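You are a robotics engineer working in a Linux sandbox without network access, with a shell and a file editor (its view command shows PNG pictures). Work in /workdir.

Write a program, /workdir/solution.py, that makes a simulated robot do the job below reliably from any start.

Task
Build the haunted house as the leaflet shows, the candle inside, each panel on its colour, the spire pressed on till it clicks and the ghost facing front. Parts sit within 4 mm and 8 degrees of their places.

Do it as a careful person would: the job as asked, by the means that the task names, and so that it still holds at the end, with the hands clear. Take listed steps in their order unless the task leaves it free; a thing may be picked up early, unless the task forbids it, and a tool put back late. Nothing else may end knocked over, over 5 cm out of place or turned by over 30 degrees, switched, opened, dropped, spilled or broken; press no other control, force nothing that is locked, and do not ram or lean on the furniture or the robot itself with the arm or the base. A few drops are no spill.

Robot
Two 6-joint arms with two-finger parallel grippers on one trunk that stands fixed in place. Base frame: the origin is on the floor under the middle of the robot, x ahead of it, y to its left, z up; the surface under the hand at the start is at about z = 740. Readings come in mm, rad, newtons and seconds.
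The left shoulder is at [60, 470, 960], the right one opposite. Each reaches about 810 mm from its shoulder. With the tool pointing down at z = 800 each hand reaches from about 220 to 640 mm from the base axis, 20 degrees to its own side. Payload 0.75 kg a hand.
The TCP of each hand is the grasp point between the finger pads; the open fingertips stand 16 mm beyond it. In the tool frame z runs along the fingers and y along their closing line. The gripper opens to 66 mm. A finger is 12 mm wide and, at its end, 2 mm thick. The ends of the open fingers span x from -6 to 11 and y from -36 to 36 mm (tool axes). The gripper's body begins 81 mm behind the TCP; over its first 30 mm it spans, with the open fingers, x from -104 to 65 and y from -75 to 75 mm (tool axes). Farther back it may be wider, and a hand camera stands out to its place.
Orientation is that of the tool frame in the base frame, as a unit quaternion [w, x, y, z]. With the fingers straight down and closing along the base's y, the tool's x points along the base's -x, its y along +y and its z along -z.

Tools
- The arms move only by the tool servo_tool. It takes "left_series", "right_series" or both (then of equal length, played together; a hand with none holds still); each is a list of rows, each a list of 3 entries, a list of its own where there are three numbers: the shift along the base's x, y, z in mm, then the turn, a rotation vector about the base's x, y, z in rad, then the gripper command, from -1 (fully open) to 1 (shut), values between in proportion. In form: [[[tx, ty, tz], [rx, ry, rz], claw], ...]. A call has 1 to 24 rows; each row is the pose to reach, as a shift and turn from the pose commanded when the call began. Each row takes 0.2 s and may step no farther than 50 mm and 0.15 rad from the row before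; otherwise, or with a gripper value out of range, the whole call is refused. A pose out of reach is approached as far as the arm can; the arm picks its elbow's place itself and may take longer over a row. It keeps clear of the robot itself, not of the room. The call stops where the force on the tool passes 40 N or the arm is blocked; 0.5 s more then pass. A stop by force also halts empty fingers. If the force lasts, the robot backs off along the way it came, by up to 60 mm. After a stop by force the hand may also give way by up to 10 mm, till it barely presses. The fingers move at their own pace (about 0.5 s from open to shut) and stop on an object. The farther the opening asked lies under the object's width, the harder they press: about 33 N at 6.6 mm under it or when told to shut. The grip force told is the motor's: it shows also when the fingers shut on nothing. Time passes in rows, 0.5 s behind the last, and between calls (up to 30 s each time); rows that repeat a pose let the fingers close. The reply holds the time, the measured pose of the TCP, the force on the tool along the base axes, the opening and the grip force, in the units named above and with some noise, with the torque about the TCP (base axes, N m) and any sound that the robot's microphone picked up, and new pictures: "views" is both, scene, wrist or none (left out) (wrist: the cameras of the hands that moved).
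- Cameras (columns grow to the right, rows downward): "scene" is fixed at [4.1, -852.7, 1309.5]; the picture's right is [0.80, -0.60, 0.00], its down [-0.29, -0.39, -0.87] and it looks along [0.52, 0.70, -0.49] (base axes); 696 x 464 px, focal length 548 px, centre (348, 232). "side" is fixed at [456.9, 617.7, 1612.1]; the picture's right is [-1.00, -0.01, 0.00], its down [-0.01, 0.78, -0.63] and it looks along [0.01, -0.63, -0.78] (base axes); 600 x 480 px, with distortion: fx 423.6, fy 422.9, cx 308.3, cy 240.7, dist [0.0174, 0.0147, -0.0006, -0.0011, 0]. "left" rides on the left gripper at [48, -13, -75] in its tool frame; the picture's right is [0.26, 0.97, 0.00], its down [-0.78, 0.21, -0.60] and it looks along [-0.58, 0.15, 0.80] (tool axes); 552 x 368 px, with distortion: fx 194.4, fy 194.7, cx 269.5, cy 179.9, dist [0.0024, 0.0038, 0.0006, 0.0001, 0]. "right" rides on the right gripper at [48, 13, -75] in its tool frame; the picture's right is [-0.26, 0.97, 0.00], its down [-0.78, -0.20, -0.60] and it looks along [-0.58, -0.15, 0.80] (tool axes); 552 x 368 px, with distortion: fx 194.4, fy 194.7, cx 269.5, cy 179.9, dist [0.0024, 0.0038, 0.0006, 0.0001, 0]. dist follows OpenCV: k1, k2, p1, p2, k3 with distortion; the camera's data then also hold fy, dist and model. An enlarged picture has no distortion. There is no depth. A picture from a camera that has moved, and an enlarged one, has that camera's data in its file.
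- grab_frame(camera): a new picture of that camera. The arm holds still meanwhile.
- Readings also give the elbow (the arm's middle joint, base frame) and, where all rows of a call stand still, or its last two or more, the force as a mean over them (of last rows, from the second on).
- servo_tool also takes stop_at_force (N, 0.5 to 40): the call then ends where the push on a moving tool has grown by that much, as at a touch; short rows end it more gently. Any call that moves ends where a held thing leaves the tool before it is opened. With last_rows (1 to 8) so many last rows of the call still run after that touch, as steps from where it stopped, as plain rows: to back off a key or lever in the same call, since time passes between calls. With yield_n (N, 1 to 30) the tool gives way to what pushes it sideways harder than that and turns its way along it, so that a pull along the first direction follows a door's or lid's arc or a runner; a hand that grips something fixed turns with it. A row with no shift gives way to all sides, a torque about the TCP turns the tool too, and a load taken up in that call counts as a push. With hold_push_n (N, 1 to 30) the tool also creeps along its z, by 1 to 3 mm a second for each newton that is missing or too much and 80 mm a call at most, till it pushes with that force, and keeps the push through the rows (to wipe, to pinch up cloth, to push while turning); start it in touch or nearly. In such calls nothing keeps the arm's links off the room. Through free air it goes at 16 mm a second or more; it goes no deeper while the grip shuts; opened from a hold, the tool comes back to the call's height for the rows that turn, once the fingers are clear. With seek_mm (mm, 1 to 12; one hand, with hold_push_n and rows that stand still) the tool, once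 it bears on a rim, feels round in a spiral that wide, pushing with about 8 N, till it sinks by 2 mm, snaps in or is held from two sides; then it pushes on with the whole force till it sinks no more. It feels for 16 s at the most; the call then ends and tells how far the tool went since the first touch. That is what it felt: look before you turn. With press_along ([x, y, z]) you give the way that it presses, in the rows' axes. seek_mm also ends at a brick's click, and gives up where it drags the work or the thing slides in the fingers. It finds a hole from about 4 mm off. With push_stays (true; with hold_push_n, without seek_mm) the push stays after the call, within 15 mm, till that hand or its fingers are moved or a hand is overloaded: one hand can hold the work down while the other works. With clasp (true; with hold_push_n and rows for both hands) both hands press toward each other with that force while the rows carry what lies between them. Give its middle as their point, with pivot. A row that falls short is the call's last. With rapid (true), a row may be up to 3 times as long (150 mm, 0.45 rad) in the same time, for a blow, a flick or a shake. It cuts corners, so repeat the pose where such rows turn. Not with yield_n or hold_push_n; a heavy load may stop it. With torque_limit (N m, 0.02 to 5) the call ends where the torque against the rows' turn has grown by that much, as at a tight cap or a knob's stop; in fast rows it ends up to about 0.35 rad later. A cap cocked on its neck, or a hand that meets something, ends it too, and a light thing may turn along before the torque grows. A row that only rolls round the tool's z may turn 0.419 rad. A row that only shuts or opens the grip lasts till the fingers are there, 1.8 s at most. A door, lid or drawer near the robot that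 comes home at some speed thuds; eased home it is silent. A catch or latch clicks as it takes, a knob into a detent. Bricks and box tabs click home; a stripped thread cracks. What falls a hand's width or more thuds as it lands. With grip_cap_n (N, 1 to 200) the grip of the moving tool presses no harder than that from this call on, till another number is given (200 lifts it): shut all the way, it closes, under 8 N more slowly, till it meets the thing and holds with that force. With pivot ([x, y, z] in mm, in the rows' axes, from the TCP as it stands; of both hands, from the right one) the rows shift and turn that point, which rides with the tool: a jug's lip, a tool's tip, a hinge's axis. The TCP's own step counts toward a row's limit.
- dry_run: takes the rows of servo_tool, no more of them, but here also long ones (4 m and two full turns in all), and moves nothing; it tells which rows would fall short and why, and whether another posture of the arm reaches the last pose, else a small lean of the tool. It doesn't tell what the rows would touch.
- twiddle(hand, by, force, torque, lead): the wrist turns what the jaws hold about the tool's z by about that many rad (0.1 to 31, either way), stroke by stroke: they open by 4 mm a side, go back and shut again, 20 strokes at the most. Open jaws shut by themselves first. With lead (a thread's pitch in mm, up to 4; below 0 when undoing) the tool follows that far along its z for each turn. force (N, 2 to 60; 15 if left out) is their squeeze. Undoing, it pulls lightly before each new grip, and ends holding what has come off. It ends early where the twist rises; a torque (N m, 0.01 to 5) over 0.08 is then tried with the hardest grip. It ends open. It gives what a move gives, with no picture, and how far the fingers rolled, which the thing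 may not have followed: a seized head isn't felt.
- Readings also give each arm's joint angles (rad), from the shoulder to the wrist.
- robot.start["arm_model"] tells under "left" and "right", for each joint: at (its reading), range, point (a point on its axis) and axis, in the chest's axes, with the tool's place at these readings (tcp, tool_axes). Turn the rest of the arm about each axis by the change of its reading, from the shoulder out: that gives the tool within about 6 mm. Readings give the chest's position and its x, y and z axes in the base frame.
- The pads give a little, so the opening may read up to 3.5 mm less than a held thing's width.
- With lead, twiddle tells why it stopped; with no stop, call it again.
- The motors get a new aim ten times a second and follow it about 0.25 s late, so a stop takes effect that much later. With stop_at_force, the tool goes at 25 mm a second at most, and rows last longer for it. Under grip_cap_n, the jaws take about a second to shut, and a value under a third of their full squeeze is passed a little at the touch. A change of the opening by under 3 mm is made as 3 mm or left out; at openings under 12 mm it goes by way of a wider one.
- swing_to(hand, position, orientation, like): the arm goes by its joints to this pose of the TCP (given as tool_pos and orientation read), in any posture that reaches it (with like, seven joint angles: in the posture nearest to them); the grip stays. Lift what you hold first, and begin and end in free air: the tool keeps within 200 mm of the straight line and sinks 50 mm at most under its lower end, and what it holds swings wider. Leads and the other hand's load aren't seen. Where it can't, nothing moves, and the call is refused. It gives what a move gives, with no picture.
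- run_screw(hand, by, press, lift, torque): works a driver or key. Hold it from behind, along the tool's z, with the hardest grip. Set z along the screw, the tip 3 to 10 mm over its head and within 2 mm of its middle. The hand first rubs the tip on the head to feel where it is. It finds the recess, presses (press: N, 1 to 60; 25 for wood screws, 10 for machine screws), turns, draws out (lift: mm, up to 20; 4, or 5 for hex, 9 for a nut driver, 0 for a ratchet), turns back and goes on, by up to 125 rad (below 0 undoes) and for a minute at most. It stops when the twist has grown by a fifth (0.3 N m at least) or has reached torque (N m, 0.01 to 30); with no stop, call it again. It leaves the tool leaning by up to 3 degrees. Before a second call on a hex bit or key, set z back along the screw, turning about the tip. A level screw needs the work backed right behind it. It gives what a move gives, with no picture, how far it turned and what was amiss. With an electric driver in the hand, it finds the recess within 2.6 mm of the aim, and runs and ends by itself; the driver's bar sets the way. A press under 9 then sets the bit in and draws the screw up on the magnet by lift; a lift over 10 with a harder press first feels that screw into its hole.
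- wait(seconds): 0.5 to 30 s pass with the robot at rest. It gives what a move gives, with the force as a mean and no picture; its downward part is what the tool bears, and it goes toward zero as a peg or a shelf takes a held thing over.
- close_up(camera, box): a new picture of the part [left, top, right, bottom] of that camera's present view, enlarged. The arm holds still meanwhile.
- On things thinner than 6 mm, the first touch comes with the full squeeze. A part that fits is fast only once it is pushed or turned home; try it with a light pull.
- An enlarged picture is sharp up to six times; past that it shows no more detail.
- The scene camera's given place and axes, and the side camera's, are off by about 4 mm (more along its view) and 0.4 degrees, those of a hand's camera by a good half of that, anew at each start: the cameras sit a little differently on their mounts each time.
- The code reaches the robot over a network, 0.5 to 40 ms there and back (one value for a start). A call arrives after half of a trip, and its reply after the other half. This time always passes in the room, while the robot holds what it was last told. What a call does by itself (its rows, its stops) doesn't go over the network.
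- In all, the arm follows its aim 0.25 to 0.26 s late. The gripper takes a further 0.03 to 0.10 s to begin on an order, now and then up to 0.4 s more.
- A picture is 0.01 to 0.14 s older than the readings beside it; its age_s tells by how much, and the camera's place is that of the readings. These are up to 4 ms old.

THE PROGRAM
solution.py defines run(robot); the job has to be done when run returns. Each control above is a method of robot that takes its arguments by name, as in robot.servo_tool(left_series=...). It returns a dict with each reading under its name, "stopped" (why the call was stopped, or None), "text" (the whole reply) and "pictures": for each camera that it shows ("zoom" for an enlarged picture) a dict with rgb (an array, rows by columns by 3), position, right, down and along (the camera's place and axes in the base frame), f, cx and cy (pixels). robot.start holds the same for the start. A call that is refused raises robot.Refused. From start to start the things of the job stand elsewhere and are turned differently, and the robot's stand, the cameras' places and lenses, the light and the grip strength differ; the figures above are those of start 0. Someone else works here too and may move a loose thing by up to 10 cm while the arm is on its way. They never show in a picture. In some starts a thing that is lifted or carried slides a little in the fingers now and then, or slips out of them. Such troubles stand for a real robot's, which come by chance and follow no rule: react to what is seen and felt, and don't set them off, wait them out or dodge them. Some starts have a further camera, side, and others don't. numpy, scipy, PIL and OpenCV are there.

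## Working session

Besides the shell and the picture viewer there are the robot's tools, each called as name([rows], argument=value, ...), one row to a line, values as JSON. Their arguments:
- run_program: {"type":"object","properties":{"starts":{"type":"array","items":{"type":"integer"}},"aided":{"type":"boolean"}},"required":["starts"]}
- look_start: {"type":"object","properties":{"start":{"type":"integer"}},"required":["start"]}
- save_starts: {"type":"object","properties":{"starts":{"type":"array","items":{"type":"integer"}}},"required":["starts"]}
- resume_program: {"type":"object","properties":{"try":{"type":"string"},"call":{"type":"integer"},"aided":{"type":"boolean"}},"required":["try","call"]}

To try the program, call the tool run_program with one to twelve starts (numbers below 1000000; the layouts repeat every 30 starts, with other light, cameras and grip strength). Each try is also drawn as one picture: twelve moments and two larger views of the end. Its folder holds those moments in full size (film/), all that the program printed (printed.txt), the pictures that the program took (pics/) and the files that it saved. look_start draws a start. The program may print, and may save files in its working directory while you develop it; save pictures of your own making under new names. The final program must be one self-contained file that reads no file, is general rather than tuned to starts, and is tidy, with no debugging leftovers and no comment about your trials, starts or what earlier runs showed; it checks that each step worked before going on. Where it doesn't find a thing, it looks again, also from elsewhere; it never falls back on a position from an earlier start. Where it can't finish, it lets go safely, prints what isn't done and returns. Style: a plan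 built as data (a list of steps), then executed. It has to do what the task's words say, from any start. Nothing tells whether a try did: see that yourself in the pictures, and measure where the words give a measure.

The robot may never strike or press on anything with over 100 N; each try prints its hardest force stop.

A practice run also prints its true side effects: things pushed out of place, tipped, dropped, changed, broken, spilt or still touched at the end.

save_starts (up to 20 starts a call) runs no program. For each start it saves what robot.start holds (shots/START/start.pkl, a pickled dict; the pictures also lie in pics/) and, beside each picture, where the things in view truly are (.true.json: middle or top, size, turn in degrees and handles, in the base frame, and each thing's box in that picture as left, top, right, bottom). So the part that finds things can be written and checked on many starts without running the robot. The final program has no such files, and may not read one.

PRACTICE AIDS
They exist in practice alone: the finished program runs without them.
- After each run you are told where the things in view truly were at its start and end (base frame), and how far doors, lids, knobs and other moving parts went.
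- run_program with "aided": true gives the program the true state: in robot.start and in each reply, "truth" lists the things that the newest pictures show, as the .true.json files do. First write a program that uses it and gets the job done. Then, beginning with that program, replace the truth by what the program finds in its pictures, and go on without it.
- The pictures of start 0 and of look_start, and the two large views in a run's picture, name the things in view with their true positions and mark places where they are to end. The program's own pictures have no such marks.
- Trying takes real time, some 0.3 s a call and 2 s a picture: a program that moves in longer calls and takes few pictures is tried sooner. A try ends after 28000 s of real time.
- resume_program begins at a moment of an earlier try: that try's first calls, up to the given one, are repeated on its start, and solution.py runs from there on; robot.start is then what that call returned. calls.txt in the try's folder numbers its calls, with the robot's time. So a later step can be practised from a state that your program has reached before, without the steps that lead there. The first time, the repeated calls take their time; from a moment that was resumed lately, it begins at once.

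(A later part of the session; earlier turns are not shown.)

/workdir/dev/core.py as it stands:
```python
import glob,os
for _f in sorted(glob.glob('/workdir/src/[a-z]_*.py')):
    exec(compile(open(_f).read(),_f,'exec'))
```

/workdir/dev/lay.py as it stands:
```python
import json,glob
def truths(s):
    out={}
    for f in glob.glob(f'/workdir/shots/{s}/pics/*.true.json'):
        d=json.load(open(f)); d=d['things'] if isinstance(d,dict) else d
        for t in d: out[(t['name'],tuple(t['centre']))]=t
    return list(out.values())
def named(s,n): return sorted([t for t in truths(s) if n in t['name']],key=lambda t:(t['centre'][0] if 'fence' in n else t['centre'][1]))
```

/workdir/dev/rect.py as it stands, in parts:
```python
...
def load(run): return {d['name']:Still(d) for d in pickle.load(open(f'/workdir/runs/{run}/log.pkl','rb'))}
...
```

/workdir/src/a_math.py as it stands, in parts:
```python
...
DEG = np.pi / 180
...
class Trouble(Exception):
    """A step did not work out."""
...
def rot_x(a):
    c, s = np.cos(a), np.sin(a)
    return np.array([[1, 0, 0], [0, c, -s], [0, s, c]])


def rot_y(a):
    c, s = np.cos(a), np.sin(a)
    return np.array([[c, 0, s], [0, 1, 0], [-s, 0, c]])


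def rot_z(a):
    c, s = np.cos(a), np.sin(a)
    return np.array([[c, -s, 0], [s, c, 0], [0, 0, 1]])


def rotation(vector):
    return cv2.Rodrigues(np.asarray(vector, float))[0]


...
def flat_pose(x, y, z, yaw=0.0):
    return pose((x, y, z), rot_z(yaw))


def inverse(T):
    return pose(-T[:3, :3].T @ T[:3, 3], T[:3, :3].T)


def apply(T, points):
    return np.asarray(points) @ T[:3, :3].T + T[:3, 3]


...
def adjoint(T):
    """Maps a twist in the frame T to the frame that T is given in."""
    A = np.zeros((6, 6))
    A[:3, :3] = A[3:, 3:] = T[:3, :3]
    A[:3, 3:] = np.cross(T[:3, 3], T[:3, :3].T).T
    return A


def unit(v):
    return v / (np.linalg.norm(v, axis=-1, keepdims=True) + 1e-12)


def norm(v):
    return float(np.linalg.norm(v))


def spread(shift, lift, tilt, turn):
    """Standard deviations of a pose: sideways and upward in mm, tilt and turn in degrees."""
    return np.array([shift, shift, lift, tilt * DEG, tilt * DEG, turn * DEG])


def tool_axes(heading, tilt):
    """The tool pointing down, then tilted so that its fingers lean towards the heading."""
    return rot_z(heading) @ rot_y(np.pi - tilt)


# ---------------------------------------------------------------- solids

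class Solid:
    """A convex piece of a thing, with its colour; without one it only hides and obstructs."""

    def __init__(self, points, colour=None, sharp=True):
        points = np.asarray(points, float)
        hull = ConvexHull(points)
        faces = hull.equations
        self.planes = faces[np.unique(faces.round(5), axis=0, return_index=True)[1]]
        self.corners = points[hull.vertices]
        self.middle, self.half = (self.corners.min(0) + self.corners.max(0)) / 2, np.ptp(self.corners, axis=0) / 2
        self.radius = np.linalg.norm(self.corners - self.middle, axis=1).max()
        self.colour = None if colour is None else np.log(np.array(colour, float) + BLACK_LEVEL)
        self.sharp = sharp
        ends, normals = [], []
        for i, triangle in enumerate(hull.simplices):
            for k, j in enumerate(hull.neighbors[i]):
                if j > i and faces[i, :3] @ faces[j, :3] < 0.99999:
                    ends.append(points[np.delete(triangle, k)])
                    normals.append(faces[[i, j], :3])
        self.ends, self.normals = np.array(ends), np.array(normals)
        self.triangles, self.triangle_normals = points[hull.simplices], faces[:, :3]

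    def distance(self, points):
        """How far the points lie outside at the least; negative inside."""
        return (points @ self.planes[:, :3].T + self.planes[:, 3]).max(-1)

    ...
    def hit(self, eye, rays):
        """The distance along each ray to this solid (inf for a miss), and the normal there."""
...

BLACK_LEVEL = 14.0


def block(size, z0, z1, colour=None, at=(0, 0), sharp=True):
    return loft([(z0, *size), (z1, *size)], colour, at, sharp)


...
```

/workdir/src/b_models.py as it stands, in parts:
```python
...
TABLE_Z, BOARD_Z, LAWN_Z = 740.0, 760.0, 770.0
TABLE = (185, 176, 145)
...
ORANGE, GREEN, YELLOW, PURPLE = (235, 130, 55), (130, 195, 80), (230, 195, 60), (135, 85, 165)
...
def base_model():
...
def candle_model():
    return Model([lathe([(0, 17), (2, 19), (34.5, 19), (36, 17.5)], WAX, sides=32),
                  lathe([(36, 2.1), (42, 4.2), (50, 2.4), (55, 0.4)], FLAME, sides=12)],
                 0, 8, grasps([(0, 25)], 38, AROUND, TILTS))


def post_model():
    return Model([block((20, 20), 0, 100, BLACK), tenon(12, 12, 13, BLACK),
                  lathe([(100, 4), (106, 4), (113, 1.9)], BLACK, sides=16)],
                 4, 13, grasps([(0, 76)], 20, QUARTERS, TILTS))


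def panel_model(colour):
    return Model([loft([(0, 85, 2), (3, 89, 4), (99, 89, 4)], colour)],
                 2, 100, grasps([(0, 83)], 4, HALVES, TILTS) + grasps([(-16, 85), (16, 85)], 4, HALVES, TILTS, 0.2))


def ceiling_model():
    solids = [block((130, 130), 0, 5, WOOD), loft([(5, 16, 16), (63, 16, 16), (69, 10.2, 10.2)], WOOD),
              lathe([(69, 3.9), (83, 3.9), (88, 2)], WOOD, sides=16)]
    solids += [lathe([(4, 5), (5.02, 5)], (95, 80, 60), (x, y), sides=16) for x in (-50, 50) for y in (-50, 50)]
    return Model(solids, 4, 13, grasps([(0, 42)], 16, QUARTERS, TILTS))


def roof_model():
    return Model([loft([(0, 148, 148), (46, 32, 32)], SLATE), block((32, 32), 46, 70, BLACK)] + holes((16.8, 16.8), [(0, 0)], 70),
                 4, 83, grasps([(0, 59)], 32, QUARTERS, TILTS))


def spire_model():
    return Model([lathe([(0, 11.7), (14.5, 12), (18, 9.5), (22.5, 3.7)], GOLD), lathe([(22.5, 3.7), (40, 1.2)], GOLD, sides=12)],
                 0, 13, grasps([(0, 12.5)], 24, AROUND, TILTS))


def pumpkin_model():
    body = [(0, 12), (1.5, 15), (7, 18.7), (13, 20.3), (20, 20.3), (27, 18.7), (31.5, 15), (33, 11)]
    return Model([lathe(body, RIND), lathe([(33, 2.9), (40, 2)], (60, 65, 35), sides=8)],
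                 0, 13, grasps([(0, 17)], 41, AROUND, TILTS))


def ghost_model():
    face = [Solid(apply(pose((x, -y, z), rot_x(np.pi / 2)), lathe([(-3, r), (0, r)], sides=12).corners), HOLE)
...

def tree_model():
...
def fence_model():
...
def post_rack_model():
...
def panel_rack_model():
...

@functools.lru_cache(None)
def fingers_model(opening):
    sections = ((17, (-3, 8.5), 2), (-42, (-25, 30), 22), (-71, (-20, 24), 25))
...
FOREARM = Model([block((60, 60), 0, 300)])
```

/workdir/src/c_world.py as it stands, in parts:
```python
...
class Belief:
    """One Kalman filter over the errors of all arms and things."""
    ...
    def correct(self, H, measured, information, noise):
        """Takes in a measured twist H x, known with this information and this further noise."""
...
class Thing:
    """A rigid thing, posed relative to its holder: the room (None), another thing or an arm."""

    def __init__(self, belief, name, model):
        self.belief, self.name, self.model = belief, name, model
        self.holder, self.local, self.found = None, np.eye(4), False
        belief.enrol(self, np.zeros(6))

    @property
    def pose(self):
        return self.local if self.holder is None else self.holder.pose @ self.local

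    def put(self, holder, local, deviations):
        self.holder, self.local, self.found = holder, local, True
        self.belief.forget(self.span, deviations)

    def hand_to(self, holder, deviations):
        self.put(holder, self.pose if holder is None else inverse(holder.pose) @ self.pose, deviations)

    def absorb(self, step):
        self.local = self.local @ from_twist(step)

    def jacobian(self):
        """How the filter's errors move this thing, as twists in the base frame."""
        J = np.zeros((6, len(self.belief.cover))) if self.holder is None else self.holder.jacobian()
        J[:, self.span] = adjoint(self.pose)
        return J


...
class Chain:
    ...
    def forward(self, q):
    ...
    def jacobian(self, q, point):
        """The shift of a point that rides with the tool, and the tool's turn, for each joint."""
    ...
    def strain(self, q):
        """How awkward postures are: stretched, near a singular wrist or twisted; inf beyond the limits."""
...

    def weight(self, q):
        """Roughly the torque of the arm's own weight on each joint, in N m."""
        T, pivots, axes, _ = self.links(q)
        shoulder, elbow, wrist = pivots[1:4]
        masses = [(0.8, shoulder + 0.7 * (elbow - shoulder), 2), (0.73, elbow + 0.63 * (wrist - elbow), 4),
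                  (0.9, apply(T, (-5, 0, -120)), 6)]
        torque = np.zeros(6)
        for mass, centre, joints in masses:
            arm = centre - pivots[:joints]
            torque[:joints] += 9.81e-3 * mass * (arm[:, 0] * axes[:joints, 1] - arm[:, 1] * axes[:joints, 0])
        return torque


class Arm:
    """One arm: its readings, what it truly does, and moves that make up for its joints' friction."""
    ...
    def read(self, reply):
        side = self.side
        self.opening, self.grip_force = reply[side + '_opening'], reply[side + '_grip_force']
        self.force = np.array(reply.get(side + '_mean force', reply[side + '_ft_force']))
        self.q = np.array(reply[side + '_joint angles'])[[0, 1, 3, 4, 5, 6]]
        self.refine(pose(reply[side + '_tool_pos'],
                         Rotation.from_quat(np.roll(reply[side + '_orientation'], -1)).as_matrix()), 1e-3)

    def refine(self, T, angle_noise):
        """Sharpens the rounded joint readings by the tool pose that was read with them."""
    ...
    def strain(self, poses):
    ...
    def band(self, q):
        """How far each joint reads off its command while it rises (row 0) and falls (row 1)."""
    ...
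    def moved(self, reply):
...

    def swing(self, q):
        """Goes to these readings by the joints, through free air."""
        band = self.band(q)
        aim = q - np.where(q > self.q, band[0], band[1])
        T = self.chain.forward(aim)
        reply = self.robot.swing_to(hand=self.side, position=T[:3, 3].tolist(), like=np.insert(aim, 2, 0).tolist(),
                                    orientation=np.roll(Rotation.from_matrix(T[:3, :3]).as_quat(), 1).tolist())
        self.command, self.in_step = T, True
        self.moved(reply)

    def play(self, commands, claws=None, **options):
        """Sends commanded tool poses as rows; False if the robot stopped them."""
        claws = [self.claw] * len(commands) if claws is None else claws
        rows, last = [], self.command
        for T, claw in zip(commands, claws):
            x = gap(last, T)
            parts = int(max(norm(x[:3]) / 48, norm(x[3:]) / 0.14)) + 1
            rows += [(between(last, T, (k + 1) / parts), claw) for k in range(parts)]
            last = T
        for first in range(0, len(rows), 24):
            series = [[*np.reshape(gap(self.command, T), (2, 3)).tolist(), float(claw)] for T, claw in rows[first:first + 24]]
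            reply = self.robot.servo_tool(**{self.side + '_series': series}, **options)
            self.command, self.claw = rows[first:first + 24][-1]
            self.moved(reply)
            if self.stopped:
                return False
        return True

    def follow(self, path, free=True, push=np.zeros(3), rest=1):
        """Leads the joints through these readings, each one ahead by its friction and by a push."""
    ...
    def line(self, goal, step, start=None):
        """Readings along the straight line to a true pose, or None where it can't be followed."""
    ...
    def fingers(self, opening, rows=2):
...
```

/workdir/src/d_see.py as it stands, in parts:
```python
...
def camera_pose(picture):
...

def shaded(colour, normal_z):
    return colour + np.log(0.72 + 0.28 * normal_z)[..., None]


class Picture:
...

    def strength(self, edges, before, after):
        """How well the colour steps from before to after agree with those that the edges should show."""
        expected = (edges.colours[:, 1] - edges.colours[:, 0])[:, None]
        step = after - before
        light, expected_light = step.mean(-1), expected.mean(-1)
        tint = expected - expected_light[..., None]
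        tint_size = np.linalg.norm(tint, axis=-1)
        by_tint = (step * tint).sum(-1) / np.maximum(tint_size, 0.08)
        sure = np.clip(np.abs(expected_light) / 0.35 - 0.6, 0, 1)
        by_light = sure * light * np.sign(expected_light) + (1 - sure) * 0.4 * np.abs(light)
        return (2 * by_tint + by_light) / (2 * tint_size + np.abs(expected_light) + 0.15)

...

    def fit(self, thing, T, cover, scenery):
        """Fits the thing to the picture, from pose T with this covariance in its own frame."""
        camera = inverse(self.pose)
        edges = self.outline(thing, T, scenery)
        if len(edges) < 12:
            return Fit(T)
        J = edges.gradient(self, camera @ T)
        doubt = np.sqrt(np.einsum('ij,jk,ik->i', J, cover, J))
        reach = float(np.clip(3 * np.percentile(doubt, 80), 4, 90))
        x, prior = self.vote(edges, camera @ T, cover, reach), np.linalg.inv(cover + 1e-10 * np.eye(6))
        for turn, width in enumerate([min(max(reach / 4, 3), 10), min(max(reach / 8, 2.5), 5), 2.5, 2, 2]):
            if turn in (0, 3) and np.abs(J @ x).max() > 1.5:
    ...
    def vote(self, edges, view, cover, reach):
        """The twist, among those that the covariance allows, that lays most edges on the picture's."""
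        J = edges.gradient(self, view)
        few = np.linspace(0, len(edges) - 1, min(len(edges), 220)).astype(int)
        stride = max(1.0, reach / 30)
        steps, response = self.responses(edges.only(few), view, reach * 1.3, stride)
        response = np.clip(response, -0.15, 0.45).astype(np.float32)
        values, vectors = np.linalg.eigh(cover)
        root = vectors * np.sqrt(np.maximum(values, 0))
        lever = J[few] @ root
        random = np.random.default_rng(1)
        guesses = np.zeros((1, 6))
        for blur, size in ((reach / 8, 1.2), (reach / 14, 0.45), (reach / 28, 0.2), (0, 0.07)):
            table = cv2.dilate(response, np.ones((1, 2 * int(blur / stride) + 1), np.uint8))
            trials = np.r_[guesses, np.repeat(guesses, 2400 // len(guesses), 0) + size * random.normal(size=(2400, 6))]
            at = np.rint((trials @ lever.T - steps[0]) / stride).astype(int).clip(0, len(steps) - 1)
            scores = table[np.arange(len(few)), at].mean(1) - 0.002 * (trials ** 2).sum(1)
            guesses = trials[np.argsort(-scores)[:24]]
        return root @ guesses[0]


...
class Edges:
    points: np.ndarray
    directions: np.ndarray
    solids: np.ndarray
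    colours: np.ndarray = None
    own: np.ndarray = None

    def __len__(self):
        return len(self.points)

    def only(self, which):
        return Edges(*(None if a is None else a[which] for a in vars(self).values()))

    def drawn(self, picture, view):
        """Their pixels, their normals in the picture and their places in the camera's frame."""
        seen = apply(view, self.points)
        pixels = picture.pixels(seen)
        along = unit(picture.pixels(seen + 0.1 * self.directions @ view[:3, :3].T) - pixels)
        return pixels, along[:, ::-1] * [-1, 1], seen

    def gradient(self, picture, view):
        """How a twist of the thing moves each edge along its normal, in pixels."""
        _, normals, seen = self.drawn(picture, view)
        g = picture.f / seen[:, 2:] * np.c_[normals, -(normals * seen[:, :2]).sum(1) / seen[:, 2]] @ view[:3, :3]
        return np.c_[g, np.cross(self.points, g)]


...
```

View /workdir/v/a.png

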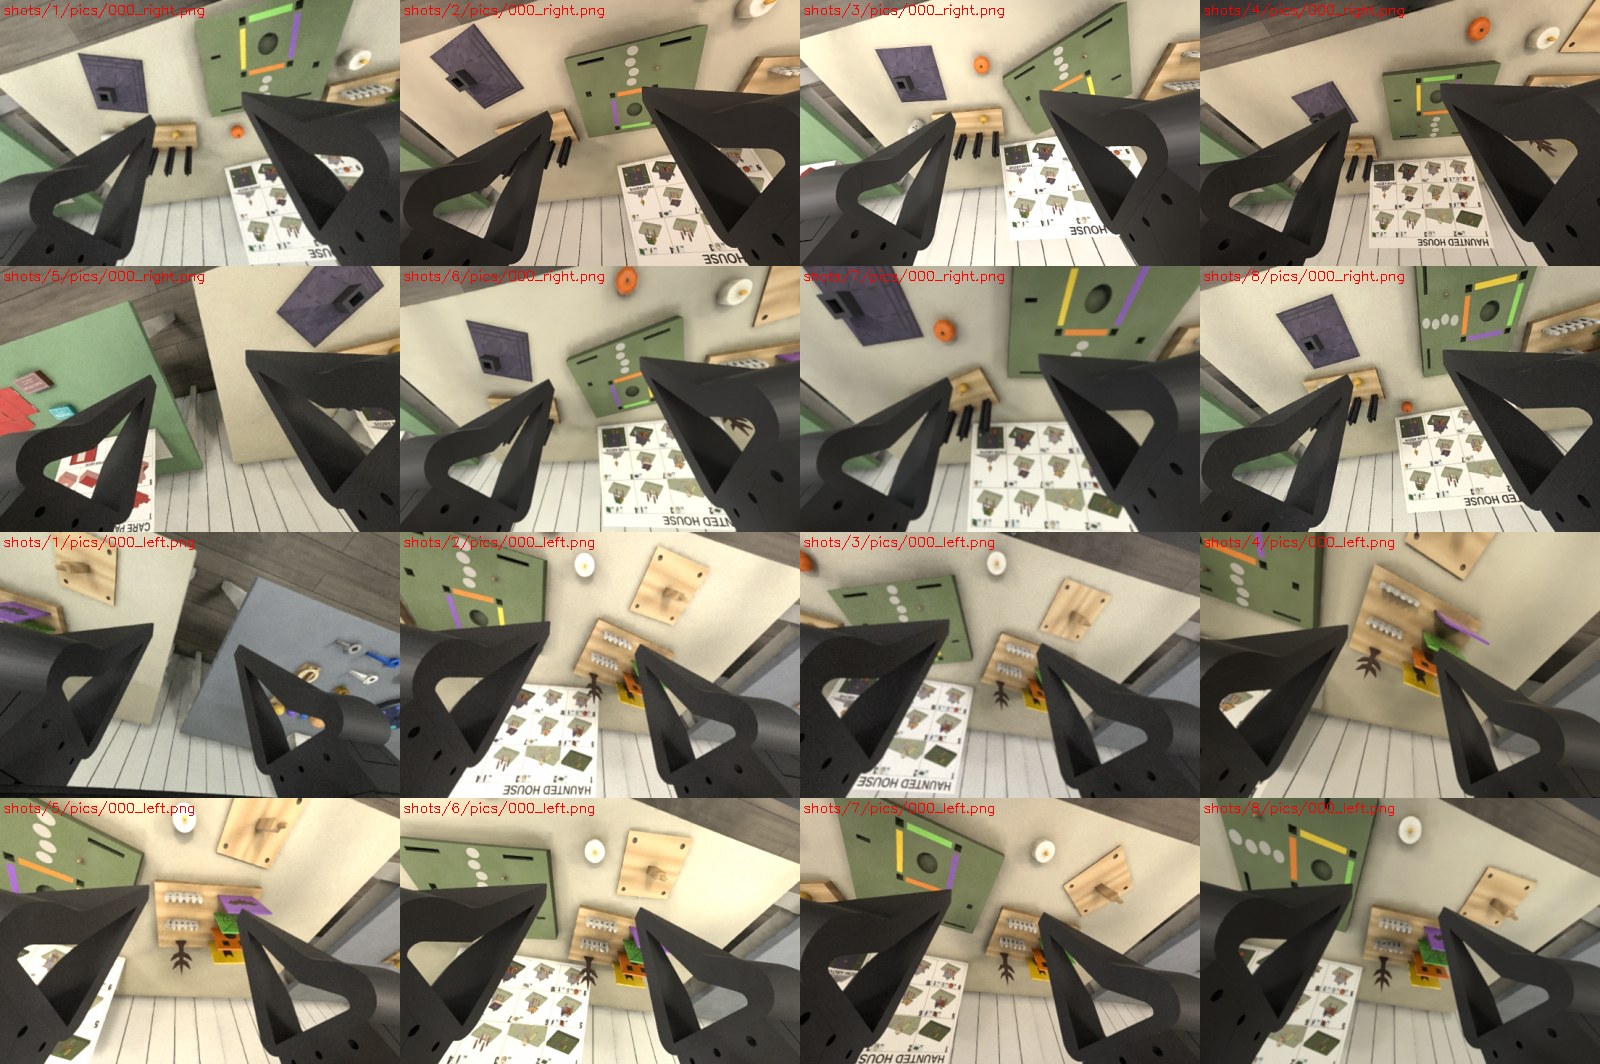

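```bash
cd /workdir && python - <<'E'
p='src/d_see.py'; s=open(p).read()
a=s.index('def shaded('); b=s.index('    def strength(')
s=s[:a]+'''def cast(eye, rays, scenery):
    """For each ray the distance to what it meets first, that solid, its owner and its colour."""
    depth = np.where(rays[:, 2] < -0.05, (TABLE_Z - eye[2]) / np.minimum(rays[:, 2], -0.05), 1e4)
    solids, owners = np.zeros(len(rays), np.int64), np.zeros(len(rays), np.int64)
    colours = np.tile(log_colour(TABLE), (len(rays), 1))
    for owner, T, model in scenery:
        origin, local = (eye - T[:3, 3]) @ T[:3, :3], rays @ T[:3, :3]
        for solid in model.solids if aimed_at(model, origin, local).any() else ():
            near = np.flatnonzero(aimed_at(solid, origin, local))
            if len(near):
                reach, normals = solid.hit(origin, local[near])
                first = reach < depth[near]
                at = near[first]
                depth[at], solids[at], owners[at] = reach[first], id(solid), id(owner)
                colours[at] = np.nan if solid.colour is None else solid.colour + shade(normals[first] @ T[2, :3])[:, None]
    return depth, solids, owners, colours


def aimed_at(body, origin, rays):
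    """Which rays pass through the ball round a solid or a model."""
    to_middle = body.middle - origin
    tangent = to_middle @ to_middle - body.radius ** 2
    return rays @ to_middle > (np.sqrt(tangent) if tangent > 0 else -np.inf)


def shade(normal_z):
    return np.log(0.72 + 0.28 * normal_z)


class Picture:
    """An enlarged picture of a hand camera; it holds while that arm stays where it is."""

    def __init__(self, arm, data):
        self.arm, self.rgb = arm, data['rgb']
        self.f, self.centre = data['f'], np.array([data['cx'], data['cy']]) - 0.5
        self.size = np.array(self.rgb.shape[1::-1])
        self.plain = self.rgb.astype(np.float32)
        self.log = np.log(cv2.GaussianBlur(self.plain, (0, 0), 0.6) + BLACK_LEVEL)
        arm.refine(camera_pose(data) @ inverse(arm.mount), 1e-4)

    @property
    def pose(self):
        return self.arm.pose @ self.arm.eye

    def pixels(self, seen):
        """Where points, given in the camera's frame, lie in the picture."""
        return self.centre + self.f * seen[..., :2] / np.maximum(seen[..., 2:], 1.0)

    def holds(self, pixels, margin=2):
        return ((pixels > margin) & (pixels < self.size - 1 - margin)).all(-1)

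    def cast(self, pixels, scenery):
        camera = self.pose
        return cast(camera[:3, 3], unit(np.c_[(pixels - self.centre) / self.f, np.ones(len(pixels))]) @ camera[:3, :3].T, scenery)

    def outline(self, parts, T, scenery, spacing=4.0, most=700):
        """Points on the edges that should show of these parts, which are posed in the frame T."""
        view = inverse(self.pose) @ T
        ends, ids = [], []
        for local, model in parts:
            eye = inverse(view @ local)[:3, 3]
            for solid in model.solids:
                if solid.sharp:
                    facing = np.einsum('ijk,ik->ij', solid.normals, unit(eye - solid.ends[:, 0]))
                    rim = (facing[:, 0] > 0) != (facing[:, 1] > 0)
                    crease = (facing.min(1) > 0.05) & (np.abs(np.diff(solid.normals @ (T @ local)[2, :3])[:, 0]) > 0.8)
                    ends.append(apply(local, solid.ends[rim | crease]))
                    ids += [id(solid)] * len(ends[-1])
        ends, ids = np.concatenate(ends), np.array(ids)
        drawn = np.clip(self.pixels(apply(view, ends)), -self.size, 2 * self.size)
        lengths = np.linalg.norm(drawn[:, 1] - drawn[:, 0], axis=1)
        marks = np.arange(spacing / 2, lengths.sum(), spacing)
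        which = np.searchsorted(lengths.cumsum(), marks)
        share = ((lengths.cumsum()[which] - marks) / lengths[which])[:, None]
        edges = Edges(ends[which, 0] * share + ends[which, 1] * (1 - share), unit(ends[which, 1] - ends[which, 0]), ids[which])
        pixels, _, seen = edges.drawn(self, view)
        edges = edges.only(thinned(self.holds(pixels, 4) & (seen[:, 2] > 15), 2 * most))
        if not len(edges):
            return edges
        pixels, normals, seen = edges.drawn(self, view)
        probes = (pixels + np.array([-0.3, 0.3, -2.0, 2.0])[:, None, None] * normals).reshape(-1, 2)
        scenery = scenery + [(parts, T @ local, model) for local, model in parts]
        depth, solids, owners, colours = (a.reshape(4, len(pixels), *a.shape[1:]) for a in self.cast(probes, scenery))
        reach = np.linalg.norm(seen, axis=1)
        in_view = (solids[:2] == edges.solids).any(0) & (depth[:2].min(0) > reach - 3 - reach / self.f * 6)
        in_view &= (depth[2:] > reach - 3 - reach / self.f * 25).all(0) | (owners[2:] == id(parts)).all(0)
        edges.steps = colours[3] - colours[2]
        with np.errstate(invalid='ignore'):
            steady = np.abs(edges.steps - (colours[1] - colours[0])).max(1) < 0.45
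            return edges.only(thinned(in_view & steady & (np.linalg.norm(edges.steps, axis=1) > 0.12), most))

'''+s[b:]
s=s.replace("expected = (edges.colours[:, 1] - edges.colours[:, 0])[:, None]","expected = edges.steps[:, None]")
s=s.replace('''    def fit(self, thing, T, cover, scenery):
        """Fits the thing to the picture, from pose T with this covariance in its own frame."""''','''    def fit(self, parts, T, cover, scenery):
        """Fits the parts as one body, from pose T with this covariance in that frame."""''')
s=s.replace("self.outline(thing, ","self.outline(parts, ")
s=s.replace('''    colours: np.ndarray = None
    own: np.ndarray = None
''','''    steps: np.ndarray = None    # the change of colour across each one
''')
s=s.replace('''def cast(eye''','''def thinned(chosen, most):
    """The numbers of the chosen ones; evenly spread where they are too many."""
    numbers = np.flatnonzero(chosen)
    return numbers[np.linspace(0, len(numbers) - 1, min(most, len(numbers))).astype(int)]


def cast(eye''',1)
s=s.replace("few = np.linspace(0, len(edges) - 1, min(len(edges), 220)).astype(int)","few = thinned(np.ones(len(edges)), 220)")
open(p,'w').write(s)
p='src/a_math.py'; s=open(p).read()
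s=s.replace("np.log(np.array(colour, float) + BLACK_LEVEL)","log_colour(colour)")
s=s.replace('''BLACK_LEVEL = 14.0


def block''','''def block''').replace('''# ---------------------------------------------------------------- solids
''','''# ---------------------------------------------------------------- solids

BLACK_LEVEL = 14.0


def log_colour(rgb):
    return np.log(np.asarray(rgb, float) + BLACK_LEVEL)

''')
open(p,'w').write(s)
E
cat > src/e_scene.py <<'E'


# ---------------------------------------------------------------- the scene

class Space:
    """Obstacles: some posed models, a floor, the robot's trunk and the leaflet leaning back behind the things."""

    def __init__(self, posed, floor=TABLE_Z, back=np.inf):
        self.points = np.concatenate([np.zeros((0, 3))] + [apply(T, model.cloud) for T, model in posed]).T
        self.broad = [(inverse(T), solid) for T, model in posed for solid in model.solids if solid.radius > 60]
        self.floor, self.back = floor, back

    def clearance(self, body, enough=15.0):
        """How far these posed models keep from the obstacles; at most enough."""
        least = enough
        for T, model in body:
            corners = apply(T, model.corners)
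            low, high = corners.min(0), corners.max(0)
            least = min(least, low[2] - self.floor, self.back - (corners @ [1, 0, -0.3]).max() - 0.3 * TABLE_Z)
            if model is not FOREARM:
                least = min(least, low[0] - TRUNK_X)
            near = ((self.points > low[:, None] - least) & (self.points < high[:, None] + least)).all(0)
            if near.any():
                near = T[:3, :3].T @ (self.points[:, near] - T[:3, 3:])
                for solid in model.solids:
                    close = (np.abs(near - solid.middle[:, None]) < solid.half[:, None] + least).all(0)
                    if close.any():
                        least = min(least, solid.distance(near[:, close].T).min())
                for view, solid in self.broad:
                    least = min(least, solid.distance(apply(view, corners)).min())
            if least < 0:
                break
        return least


TRUNK_X = 110.0
FIT_NOISE = spread(0.15, 0.15, 0.06, 0.06)


class Scene:
    """The arms and the things, and looking at them."""

    def __init__(self, robot):
        self.robot, self.belief = robot, Belief()
        self.arms = [Arm(robot, self.belief, side) for side in ('left', 'right')]
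        self.things = {name: Thing(self.belief, name, model) for name, model in kit().items()}
        self.floor, self.back = TABLE_Z + 145, np.inf

    def other(self, arm):
        return self.arms[arm is self.arms[0]]

    def present(self, but=()):
        return [thing for thing in self.things.values() if thing.found and thing not in but]

    def family(self, thing):
        """The thing and all that rides on it."""
        return [thing] + [member for child in self.present() if child.holder is thing for member in self.family(child)]

    def space(self, but=(), more=()):
        """The obstacles that stand still."""
        standing = [(thing.pose, thing.model) for thing in self.present(but) if thing.holder not in self.arms]
        return Space(standing + list(more), self.floor, self.back)

    def scenery(self, viewer, but=()):
        other = self.other(viewer)
        return ([(thing, thing.pose, thing.model) for thing in self.present(but)] + [(other, *limb) for limb in other.body(other.q)]
                + [(viewer, viewer.pose, fingers_model(round(viewer.opening)))])

    def picture(self, arm, points=None):
        """A picture of this hand's camera, enlarged on these points up to some three pixels a millimetre."""
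        lens = arm.lens
        size = np.array(lens['rgb'].shape[1::-1])
        low, high = np.zeros(2), size
        if points is not None:
            seen = apply(inverse(arm.pose @ arm.eye), points)
            pixels = np.clip([lens['cx'], lens['cy']] + lens['f'] * seen[:, :2] / np.maximum(seen[:, 2:], 5), 0, size)
            least = max(1 / 6, lens['f'] / max(seen[:, 2].mean(), 5) / 3)
            extent = size * min(max(((np.ptp(pixels, axis=0) + 16) / size).max(), least), 1)
            low = np.clip((pixels.min(0) + pixels.max(0) - extent) / 2, 0, size - extent)
            high = low + extent
        box = [int(round(v)) for v in (*low, *high)]
        return Picture(arm, self.robot.close_up(camera=arm.side, box=box)['pictures']['zoom'])

    def relation(self, picture, thing):
        """How the filter's errors move the thing against the camera, in its own frame."""
        return adjoint(inverse(thing.pose)) @ (thing.jacobian() - picture.arm.jacobian(of_camera=True))

    def fit(self, picture, thing, window=None):
        """Fits a thing with all that rides on it, within these deviations or else within what is believed."""
        H = self.relation(picture, thing)
        cover = H @ self.belief.cover @ H.T + np.diag(4 * FIT_NOISE ** 2) if window is None else np.diag(window ** 2)
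        family, frame = self.family(thing), inverse(thing.pose)
        parts = [(frame @ member.pose, member.model) for member in family]
        return picture.fit(parts, thing.pose, cover, self.scenery(picture.arm, family))

    def take(self, picture, thing, fit):
        """Takes a fit into the filter. A model's size is a little off, which tells most along the view."""
        points = fit.edges.points[fit.good]
        middle, size = points.mean(0), max(4 * points.std(0).max(), 10)
        ray = middle - (inverse(thing.pose) @ picture.pose)[:3, 3]
        noise = np.diag(FIT_NOISE ** 2 + np.r_[0, 0, 0, [(0.4 / size) ** 2] * 3])
        noise[:3, :3] += np.outer(ray, ray) * (0.3 / size) ** 2
        shift = adjoint(pose(middle))
        self.belief.correct(self.relation(picture, thing), fit.twist, fit.information, shift @ noise @ shift.T)

    def measure(self, picture, thing):
        """Fits a thing in a picture and, if it fits where it is believed to be, takes the result in."""
        fit = self.fit(picture, thing)
        if fit.sound and fit.surprise < 30:
            self.take(picture, thing, fit)
            return True
        return False
E
cat > src/f_move.py <<'E'


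# ---------------------------------------------------------------- getting about

LEVERS = np.array([560.0, 560.0, 460.0, 330.0, 330.0, 330.0])


def joint_line(start, goal, step):
    count = int(norm((goal - start) * LEVERS) / step) + 1
    return list(np.linspace(start, goal, count + 1)[1:])


@functools.lru_cache(None)
def views():
    """Ways to look at a point: each line of sight, and the tool's axes for a dozen ways to hold the camera on it."""
    angles = np.array(list(itertools.product(range(0, 360, 15), (10, 22, 35, 48, 62, 76)))) * DEG
    sights = np.array([tool_axes(heading, np.pi / 2 - slope) for heading, slope in angles])
    holds = np.array([rot_z(roll) @ rot_y(pitch) @ rot_x(aside)
                      for roll in (-0.7, 0, 0.7) for pitch, aside in ((0.08, 0), (0.26, 0), (0.17, -0.45), (0.17, 0.45))])
    return sights[:, :, 2], sights[:, None] @ holds


class Mover:
    """Takes the arms through free air, and finds places to look from."""

    def __init__(self, scene):
        self.scene = scene
        self.random = np.random.default_rng(2)

    def laden(self, arm, q):
        """The arm's posed models, with what it holds."""
        body = arm.body(q)
        return body + [(body[0][0] @ arm.held.local, arm.held.model)] if arm.held else body

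    def space_for(self, arm, more=()):
        other = self.scene.other(arm)
        return self.scene.space(more=self.laden(other, other.q) + list(more))

    def way(self, arm, goal, margin=22.0):
        """Readings that lead to the goal without touching anything, or None."""
        space, ends = self.space_for(arm), (arm.q, goal)
        room = [space.clearance(self.laden(arm, q), margin) for q in ends]
        if room[1] < 1:
            return None

        @functools.lru_cache(None)
        def free(a, b):
            for q in joint_line(np.array(a), np.array(b), 20)[::-1]:
                needed = min([margin] + [r - 1 + 0.2 * max(norm((q - end) * LEVERS) - 20, 0) for r, end in zip(room, ends)])
                if space.clearance(self.laden(arm, q), needed) < needed:
                    return False
            return True

        def lifted(q, height):
            return q + np.array([0, -1, 0.35, 0, 0.4 * np.cos(q[3]), 0]) * height

        routes = [[lifted(arm.q, a), lifted(goal, b)] for a, b in itertools.product((0, 0.12, 0.25, 0.45), repeat=2)]
        for scatter in np.linspace(0.08, 0.35, 60):
            routes.append([lifted(q, self.random.uniform(0, 2 * scatter)) + scatter * self.random.normal(size=6) for q in ends])
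        routes = [[arm.q, *(arm.chain.within(q) for q in route), goal] for route in routes]
        for route in sorted(routes, key=lambda route: np.linalg.norm(np.diff(route, axis=0) * LEVERS, axis=1).sum()):
            legs = [(a, b) for a, b in zip(route, route[1:]) if norm(b - a) > 1e-4]
            if all(free(tuple(a), tuple(b)) for a, b in legs):
                return [q for a, b in legs for q in joint_line(a, b, 42)]
        return None

    def travel(self, arm, goal, alone=False):
        """Goes to these readings; the other arm makes way if it has to and may."""
        for _ in range(3):
            path = self.way(arm, goal)
            if path is None and not alone:
                self.park(self.scene.other(arm))
                path = self.way(arm, goal)
            if path is None:
                raise Trouble(f'the {arm.side} arm finds no free way')
            if not path or arm.follow(path):
                if not arm.in_step:
                    arm.get_in_step()
                return
        raise Trouble(f'the {arm.side} arm was stopped on its way')

    def park(self, arm):
        home = pose((330, np.sign(arm.chain.shoulder[1]) * 430, 1080), tool_axes(0, 0.15))
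        self.travel(arm, arm.posture(home), alone=True)

    def make_way(self, arm, postures):
        """Parks the other arm if it is near this arm's coming postures."""
        other = self.scene.other(arm)
        space = Space(self.laden(other, other.q))
        if any(space.clearance(arm.body(q), 60) < 60 for q in postures):
            self.park(other)

    def vantage(self, arm, points, distance, slope=40, across=None, unlike=(), obstacles=(), through=()):
        """Readings from which the hand's camera sees these points well, or None.

        It prefers to look down by the slope (degrees), square to the direction across, from postures unlike the given
        ones. It keeps clear of further obstacles, and the things named in through do not count as hiding the points.
        """
        sights, axes = views()
        reaches = distance * np.array([0.7, 1.0, 1.35, 1.8])
        eyes = points.mean(0) - sights[:, None] * reaches[:, None]
        poses = np.tile(np.eye(4), (*eyes.shape[:2], axes.shape[1], 1, 1))
        poses[..., :3, :3] = axes[:, None]
        poses[..., :3, 3] = eyes[:, :, None] - (axes @ arm.eye[:3, 3])[:, None]
        q = arm.chain.angles(poses)
        cost = 0.6 * arm.strain(poses) + 1.5 * np.abs(np.log(reaches / distance))[:, None]
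        cost += ((np.arcsin(-sights[:, 2]) / DEG - slope) / 30)[:, None, None] ** 2
        cost += np.linalg.norm((q - arm.q) * LEVERS, axis=-1) / 2500
        if across is not None:
            cost += 2 * (sights @ unit(across))[:, None, None] ** 2
        for posture in unlike:
            cost += 3 * np.exp(-((q - posture) ** 2 @ [6, 6, 3, 1, 1.5, 1]))
        open_ = np.isfinite(cost)
        cameras = poses[open_] @ arm.eye
        seen = (points - cameras[:, None, :3, 3]) @ cameras[:, :3, :3]
        u, v = (seen[..., :2] / np.maximum(seen[..., 2:], 1)).transpose(2, 0, 1)
        cost[open_] += 4 * ((np.abs(u) > 1.3) | (v < -0.85) | (v > -0.2)).mean(1)
        space = self.space_for(arm, obstacles)
        scenery = [entry for entry in self.scene.scenery(arm, through) if entry[0] is not arm]
        scenery += [(None, T, model) for T, model in obstacles]
        traced = set()
        for _ in range(400):
            best = np.unravel_index(cost.argmin(), cost.shape)
            if not np.isfinite(cost[best]):
                return None
            if best[:2] in traced:
                posture = arm.posture(poses[best])
                if space.clearance(self.laden(arm, posture), 35) >= 35:
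                    return posture
                cost[best] = np.inf
            else:
                traced.add(best[:2])
                rays = points - eyes[best[:2]]
                cost[best[:2]] += 6 * (cast(eyes[best[:2]], unit(rays), scenery)[0] < np.linalg.norm(rays, axis=1) - 4).mean()
        return None

    def watch(self, arm, points, distance, **wishes):
        """Goes to a vantage; False if there is none to be reached."""
        posture = self.vantage(arm, points, distance, **wishes)
        if posture is None or self.way(arm, posture) is None:
            return False
        self.travel(arm, posture, alone=True)
        return True
E
python - <<'E'
p='/workdir/src/c_world.py'; s=open(p).read()
s=s.replace('''    def weight(self, q):''','''    def within(self, q):
        """The nearest posture that is not stretched, singular or at a limit."""
        low, high = self.limits.T + [[0.08], [-0.08]]
        low[2], low[4], high[4] = self.lean + 0.15, 0.2, 1.9 + 0.4 * np.cos(q[5])
        return np.clip(q, low, high)

    def weight(self, q):''')
a=s.index('    def swing(self, q):'); b=s.index('    def play(')
s=s[:a]+'''    def get_in_step(self):
        """Rows count from the commanded pose, which a stop leaves unknown; a swing on the spot sets it anew."""
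        T = self.chain.forward(self.q - self.band(self.q).mean(0))
        try:
            reply = self.robot.swing_to(hand=self.side, position=T[:3, 3].tolist(), like=np.insert(self.q, 2, 0).tolist(),
                                        orientation=np.roll(Rotation.from_matrix(T[:3, :3]).as_quat(), 1).tolist())
        except self.robot.Refused:
            return
        self.command, self.in_step = T, True
        self.moved(reply)

'''+s[b:]
open(p,'w').write(s)
p='/workdir/src/d_see.py'; s=open(p).read()
s+='''
    @property
    def sound(self):
        return self.share >= 0.55 and self.count >= 20
'''
open(p,'w').write(s)
p='/workdir/src/b_models.py'; s=open(p).read()
s=s.replace('''@functools.lru_cache(None)
def fingers_model''','''def kit():
    post, fence = post_model(), fence_model()
    return {'base': base_model(), 'post rack': post_rack_model(), 'panel rack': panel_rack_model(),
            'post 1': post, 'post 2': post, 'post 3': post, 'post 4': post, 'fence 1': fence, 'fence 2': fence,
            'yellow panel': panel_model(YELLOW), 'green panel': panel_model(GREEN),
            'orange panel': panel_model(ORANGE), 'purple panel': panel_model(PURPLE),
            'roof': roof_model(), 'ceiling': ceiling_model(), 'tree': tree_model(), 'spire': spire_model(),
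            'pumpkin': pumpkin_model(), 'candle': candle_model(), 'ghost': ghost_model()}


@functools.lru_cache(None)
def fingers_model''')
open(p,'w').write(s)
E
cat > dev/dbg.py <<'E'
from core import *
import pickle,time
np.set_printoptions(precision=2,suppress=True,linewidth=200)
def draw(pic,fits,k=2):
    im=cv2.resize(pic.rgb[:,:,::-1],None,fx=k,fy=k,interpolation=cv2.INTER_CUBIC)
    for f in fits:
        if f.edges is None: continue
        u,_,_=f.edges.drawn(pic,inverse(pic.pose)@f.pose)
        for p,g in zip((u+.5)*k-.5,f.good): cv2.circle(im,(int(p[0]*16),int(p[1]*16)),7*k,(0,255,0) if g else (0,0,255),-1,cv2.LINE_AA,4)
    return im
def wire(im,pic,T,solids,col=(255,255,0),k=2,allv=False):
    view=inverse(pic.pose)@T; eye=inverse(view)[:3,3]
    for s in solids:
        fc=np.einsum('ijk,ik->ij',s.normals,unit(eye-s.ends[:,0]))
        m=((fc[:,0]>0)!=(fc[:,1]>0))|((fc.min(1)>0)&((s.normals[:,0]*s.normals[:,1]).sum(1)<0.8))
        for a,b in apply(view,s.ends[m]):
            if a[2]<3 and b[2]<3: continue
            if a[2]<3: a=b+(a-b)*(b[2]-3)/(b[2]-a[2])
            if b[2]<3: b=a+(b-a)*(a[2]-3)/(a[2]-b[2])
            u=np.clip((pic.pixels(np.array([a,b]))+.5)*k-.5,-3e4,3e4)
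            cv2.line(im,tuple((u[0]*16).astype(int)),tuple((u[1]*16).astype(int)),col,1,cv2.LINE_AA,4)
    return im
class Still:
    "a saved picture with a fixed pose"
    def __new__(cls,d):
        p=Picture.__new__(StillPic); p.rgb=d['rgb']; p.f=d['f']; p.centre=d['centre']; p.size=np.array(p.rgb.shape[1::-1])
        p.plain=p.rgb.astype(np.float32); p.log=np.log(cv2.GaussianBlur(p.plain,(0,0),.6)+BLACK_LEVEL); p.T=d['T']; p.d=d; return p
class StillPic(Picture):
    @property
    def pose(self): return self.T
def keep(sc,pic,name,**more):
    return dict(name=name,rgb=pic.rgb,f=pic.f,centre=pic.centre,T=pic.pose,side=pic.arm.side,hands={a.side:(a.pose,a.opening) for a in sc.arms},q=pic.arm.q,**more)
def truth(robot,name,k=0):
    return [t for t in robot.start['truth'] if name in t['name']][k]
E
cat > solution.py <<'E'
import sys,time; sys.path.insert(0,'/workdir/dev')
from dbg import *
from lay import *
def run(robot):
    sc=Scene(robot); mv=Mover(sc); log=[]; t0=time.time()
    b=truth(robot,'base'); base=sc.things['base']
    base.put(None,flat_pose(*b['centre'][:2],770,b['yaw']*DEG),spread(0.3,0.01,0.001,0.3))
    for a in sc.arms: a.get_in_step(); a.fingers(20)
    pts=apply(base.pose,[(x,y,0) for x in(-130,0,130) for y in(-100,0,100)])
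    for a in sc.arms:
        mv.park(sc.other(a)); old=[]
        for k,(d,sl) in enumerate([(430,60),(330,45),(330,65),(380,35),(300,50),(330,50)]):
            if not mv.watch(a,pts,d,slope=sl,unlike=old): print('none',k); continue
            old.append(a.q)
            pic=sc.picture(a,None if k==0 else pts*1.0+(pts-pts.mean(0))*.3); raw=a.chain.forward(a.q)@a.mount; f=sc.fit(pic,base); ok=sc.measure(pic,base)
            log.append(keep(sc,pic,'cal',raw=raw))
            if not ok: print(k,'fit',f.share,f.count,f.surprise)
        s=np.sign(a.chain.shoulder[1]); old=[]
        for k,(c,h) in enumerate([((470,330*s),190),((420,0),170),((520,400*s),190),((400,280*s),170)]):
            p=np.array([(c[0]+x*h,c[1]+y*h*1.3,760) for x in(-1,0,1) for y in(-1,0,1)])
            if not mv.watch(a,p,430,slope=55,unlike=old): print('none s',k); continue
            old.append(a.q); log.append(keep(sc,sc.picture(a,p),'survey'))
        print(a.errors[:6]/DEG,a.in_step,round(time.time()-t0))
    pickle.dump(log,open('log.pkl','wb'))
E
cat > dev/fake.py <<'E'
from dbg import *
class Fake:
    "perfect arms, blank pictures"
    class Refused(Exception): pass
    def __init__(s,n):
        s.start=pickle.load(open(f'/workdir/shots/{n}/start.pkl','rb')); s.r={k:v for k,v in s.start.items() if k.startswith(('left','right'))}; s.calls=0; s.rows=0
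    def bind(s,sc): s.sc=sc; s.cmd={a.side:a.command for a in sc.arms}
    def reply(s,side,claw=None):
        a=[a for a in s.sc.arms if a.side==side][0]; q=a.chain.angles(s.cmd[side]); T=a.chain.forward(q)
        s.r.update({side+'_joint angles':np.insert(q,2,0),side+'_tool_pos':T[:3,3],side+'_orientation':np.roll(Rotation.from_matrix(T[:3,:3]).as_quat(),1)})
        if claw is not None: s.r[side+'_opening']=33*(1-claw)
        s.calls+=1
        return dict(s.r,stopped=None,text='')
    def swing_to(s,hand,position,orientation,like):
        s.cmd[hand]=pose(position,Rotation.from_quat(np.roll(orientation,-1)).as_matrix()); return s.reply(hand)
    def servo_tool(s,left_series=None,right_series=None,**k):
        side='left' if left_series else 'right'; rows=left_series or right_series; p,r,c=rows[-1]; T=s.cmd[side]; s.rows+=len(rows)
        s.cmd[side]=pose(T[:3,3]+p,rotation(r)@T[:3,:3]); return s.reply(side,c)
Arm.band=lambda self,q: np.zeros((2,6))
E
cat > dev/t16.py <<'E'
from fake import *
for n in range(6):
    rb=Fake(n); t0=time.time(); sc=Scene(rb); rb.bind(sc); mv=Mover(sc)
    from lay import *
    b=named(n,'base')[0]; base=sc.things['base']
    base.put(None,flat_pose(*b['centre'][:2],770,b['yaw']*DEG),spread(0.3,0.01,0.001,0.3))
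    for a in sc.arms: a.get_in_step(); a.fingers(20)
    pts=apply(base.pose,[(x,y,0) for x in(-130,0,130) for y in(-100,0,100)])
    for a in sc.arms:
        mv.park(sc.other(a)); old=[]
        for k,(d,sl) in enumerate([(430,60),(330,45),(330,65),(380,35),(300,50),(330,50)]):
            ok=mv.watch(a,pts,d,slope=sl,unlike=old); old.append(a.q)
            if n==0 or not ok: print(ok,a.q,(a.pose@a.eye)[:3,3])
        s=np.sign(a.chain.shoulder[1]); old=[]
        for k,(c,h) in enumerate([((470,330*s),190),((420,0),170),((520,400*s),190),((400,280*s),170)]):
            p=np.array([(c[0]+x*h,c[1]+y*h*1.3,760) for x in(-1,0,1) for y in(-1,0,1)])
            ok=mv.watch(a,p,430,slope=55,unlike=old); old.append(a.q)
            if n==0 or not ok: print(' ',ok,a.q,(a.pose@a.eye)[:3,3])
    print(n,time.time()-t0,rb.calls,rb.rows)
E
cd dev && python t16.py
```

```text
True [ 0.69 -0.04  1.76  0.2   0.89 -1.34] [ 370.53  237.92 1089.55]
True [ 1.02 -0.1   1.77 -0.12  1.01  0.27] [ 234.21  170.79 1101.07]
True [ 0.84  0.3   1.06 -0.02  1.45 -1.13] [ 390.87  162.02 1163.35]
True [ 0.12  0.62  0.89  0.7   1.71 -1.63] [ 553.76  365.91 1064.24]
True [ 1.24  0.64  1.05 -0.46  1.31  1.33] [244.26 -40.   992.94]
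True [ 0.27  0.07  1.89  0.85  0.95 -2.35] [ 445.    324.93 1025.53]
  True [-0.52 -0.18  1.95  0.66  1.42 -1.69] [ 326.14  579.18 1079.55]
  True [ 0.37  0.14  1.56  0.64  1.24 -1.36] [ 420.    287.73 1079.55]
  True [ 0.61 -0.03  1.57 -0.41  1.47  0.46] [ 345.17  299.06 1139.67]
  True [ 0.42 -0.59  2.06  0.04  1.27 -0.1 ] [ 225.17  380.94 1139.67]
True [ 0.4  -0.04  1.74  0.4   1.16 -1.02] [ 370.53 -317.92 1089.55]
True [ 0.08  0.54  1.14  0.69  1.6  -1.79] [ 539.45 -392.5  1025.53]
True [ 1.02  0.01  0.99 -0.24  1.89 -0.53] [ 247.81 -237.19 1294.47]
True [ 1.02 -0.13  1.99 -0.39  0.83 -0.2 ] [ 265.2 -219.8 1052.4]
True [ 1.22  0.28  1.68 -0.73  0.94  0.65] [251.1  -91.96 992.94]
True [ 0.35 -0.45  2.38  0.65  0.75 -1.08] [ 262.53 -356.04 1025.53]
  True [ 0.34 -0.44  1.96 -0.03  1.22  0.08] [ 275.01 -382.25 1139.67]
  True [ 1.09  0.14  1.35 -0.22  1.31  0.59] [ 245.17 -100.94 1139.67]
  True [ 0.91 -0.24  2.01 -0.67  1.33  1.59] [ 270.82 -256.14 1079.55]
  True [-0.37 -0.48  2.19  0.29  1.15 -0.75] [ 256.14 -529.18 1079.55]
0 1.5266788005828857 30 401
1 1.5110187530517578 29 392
2 1.515178918838501 30 423
3 1.5010817050933838 30 390
4 1.3800163269042969 27 371
5 1.414999008178711 27 361
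```

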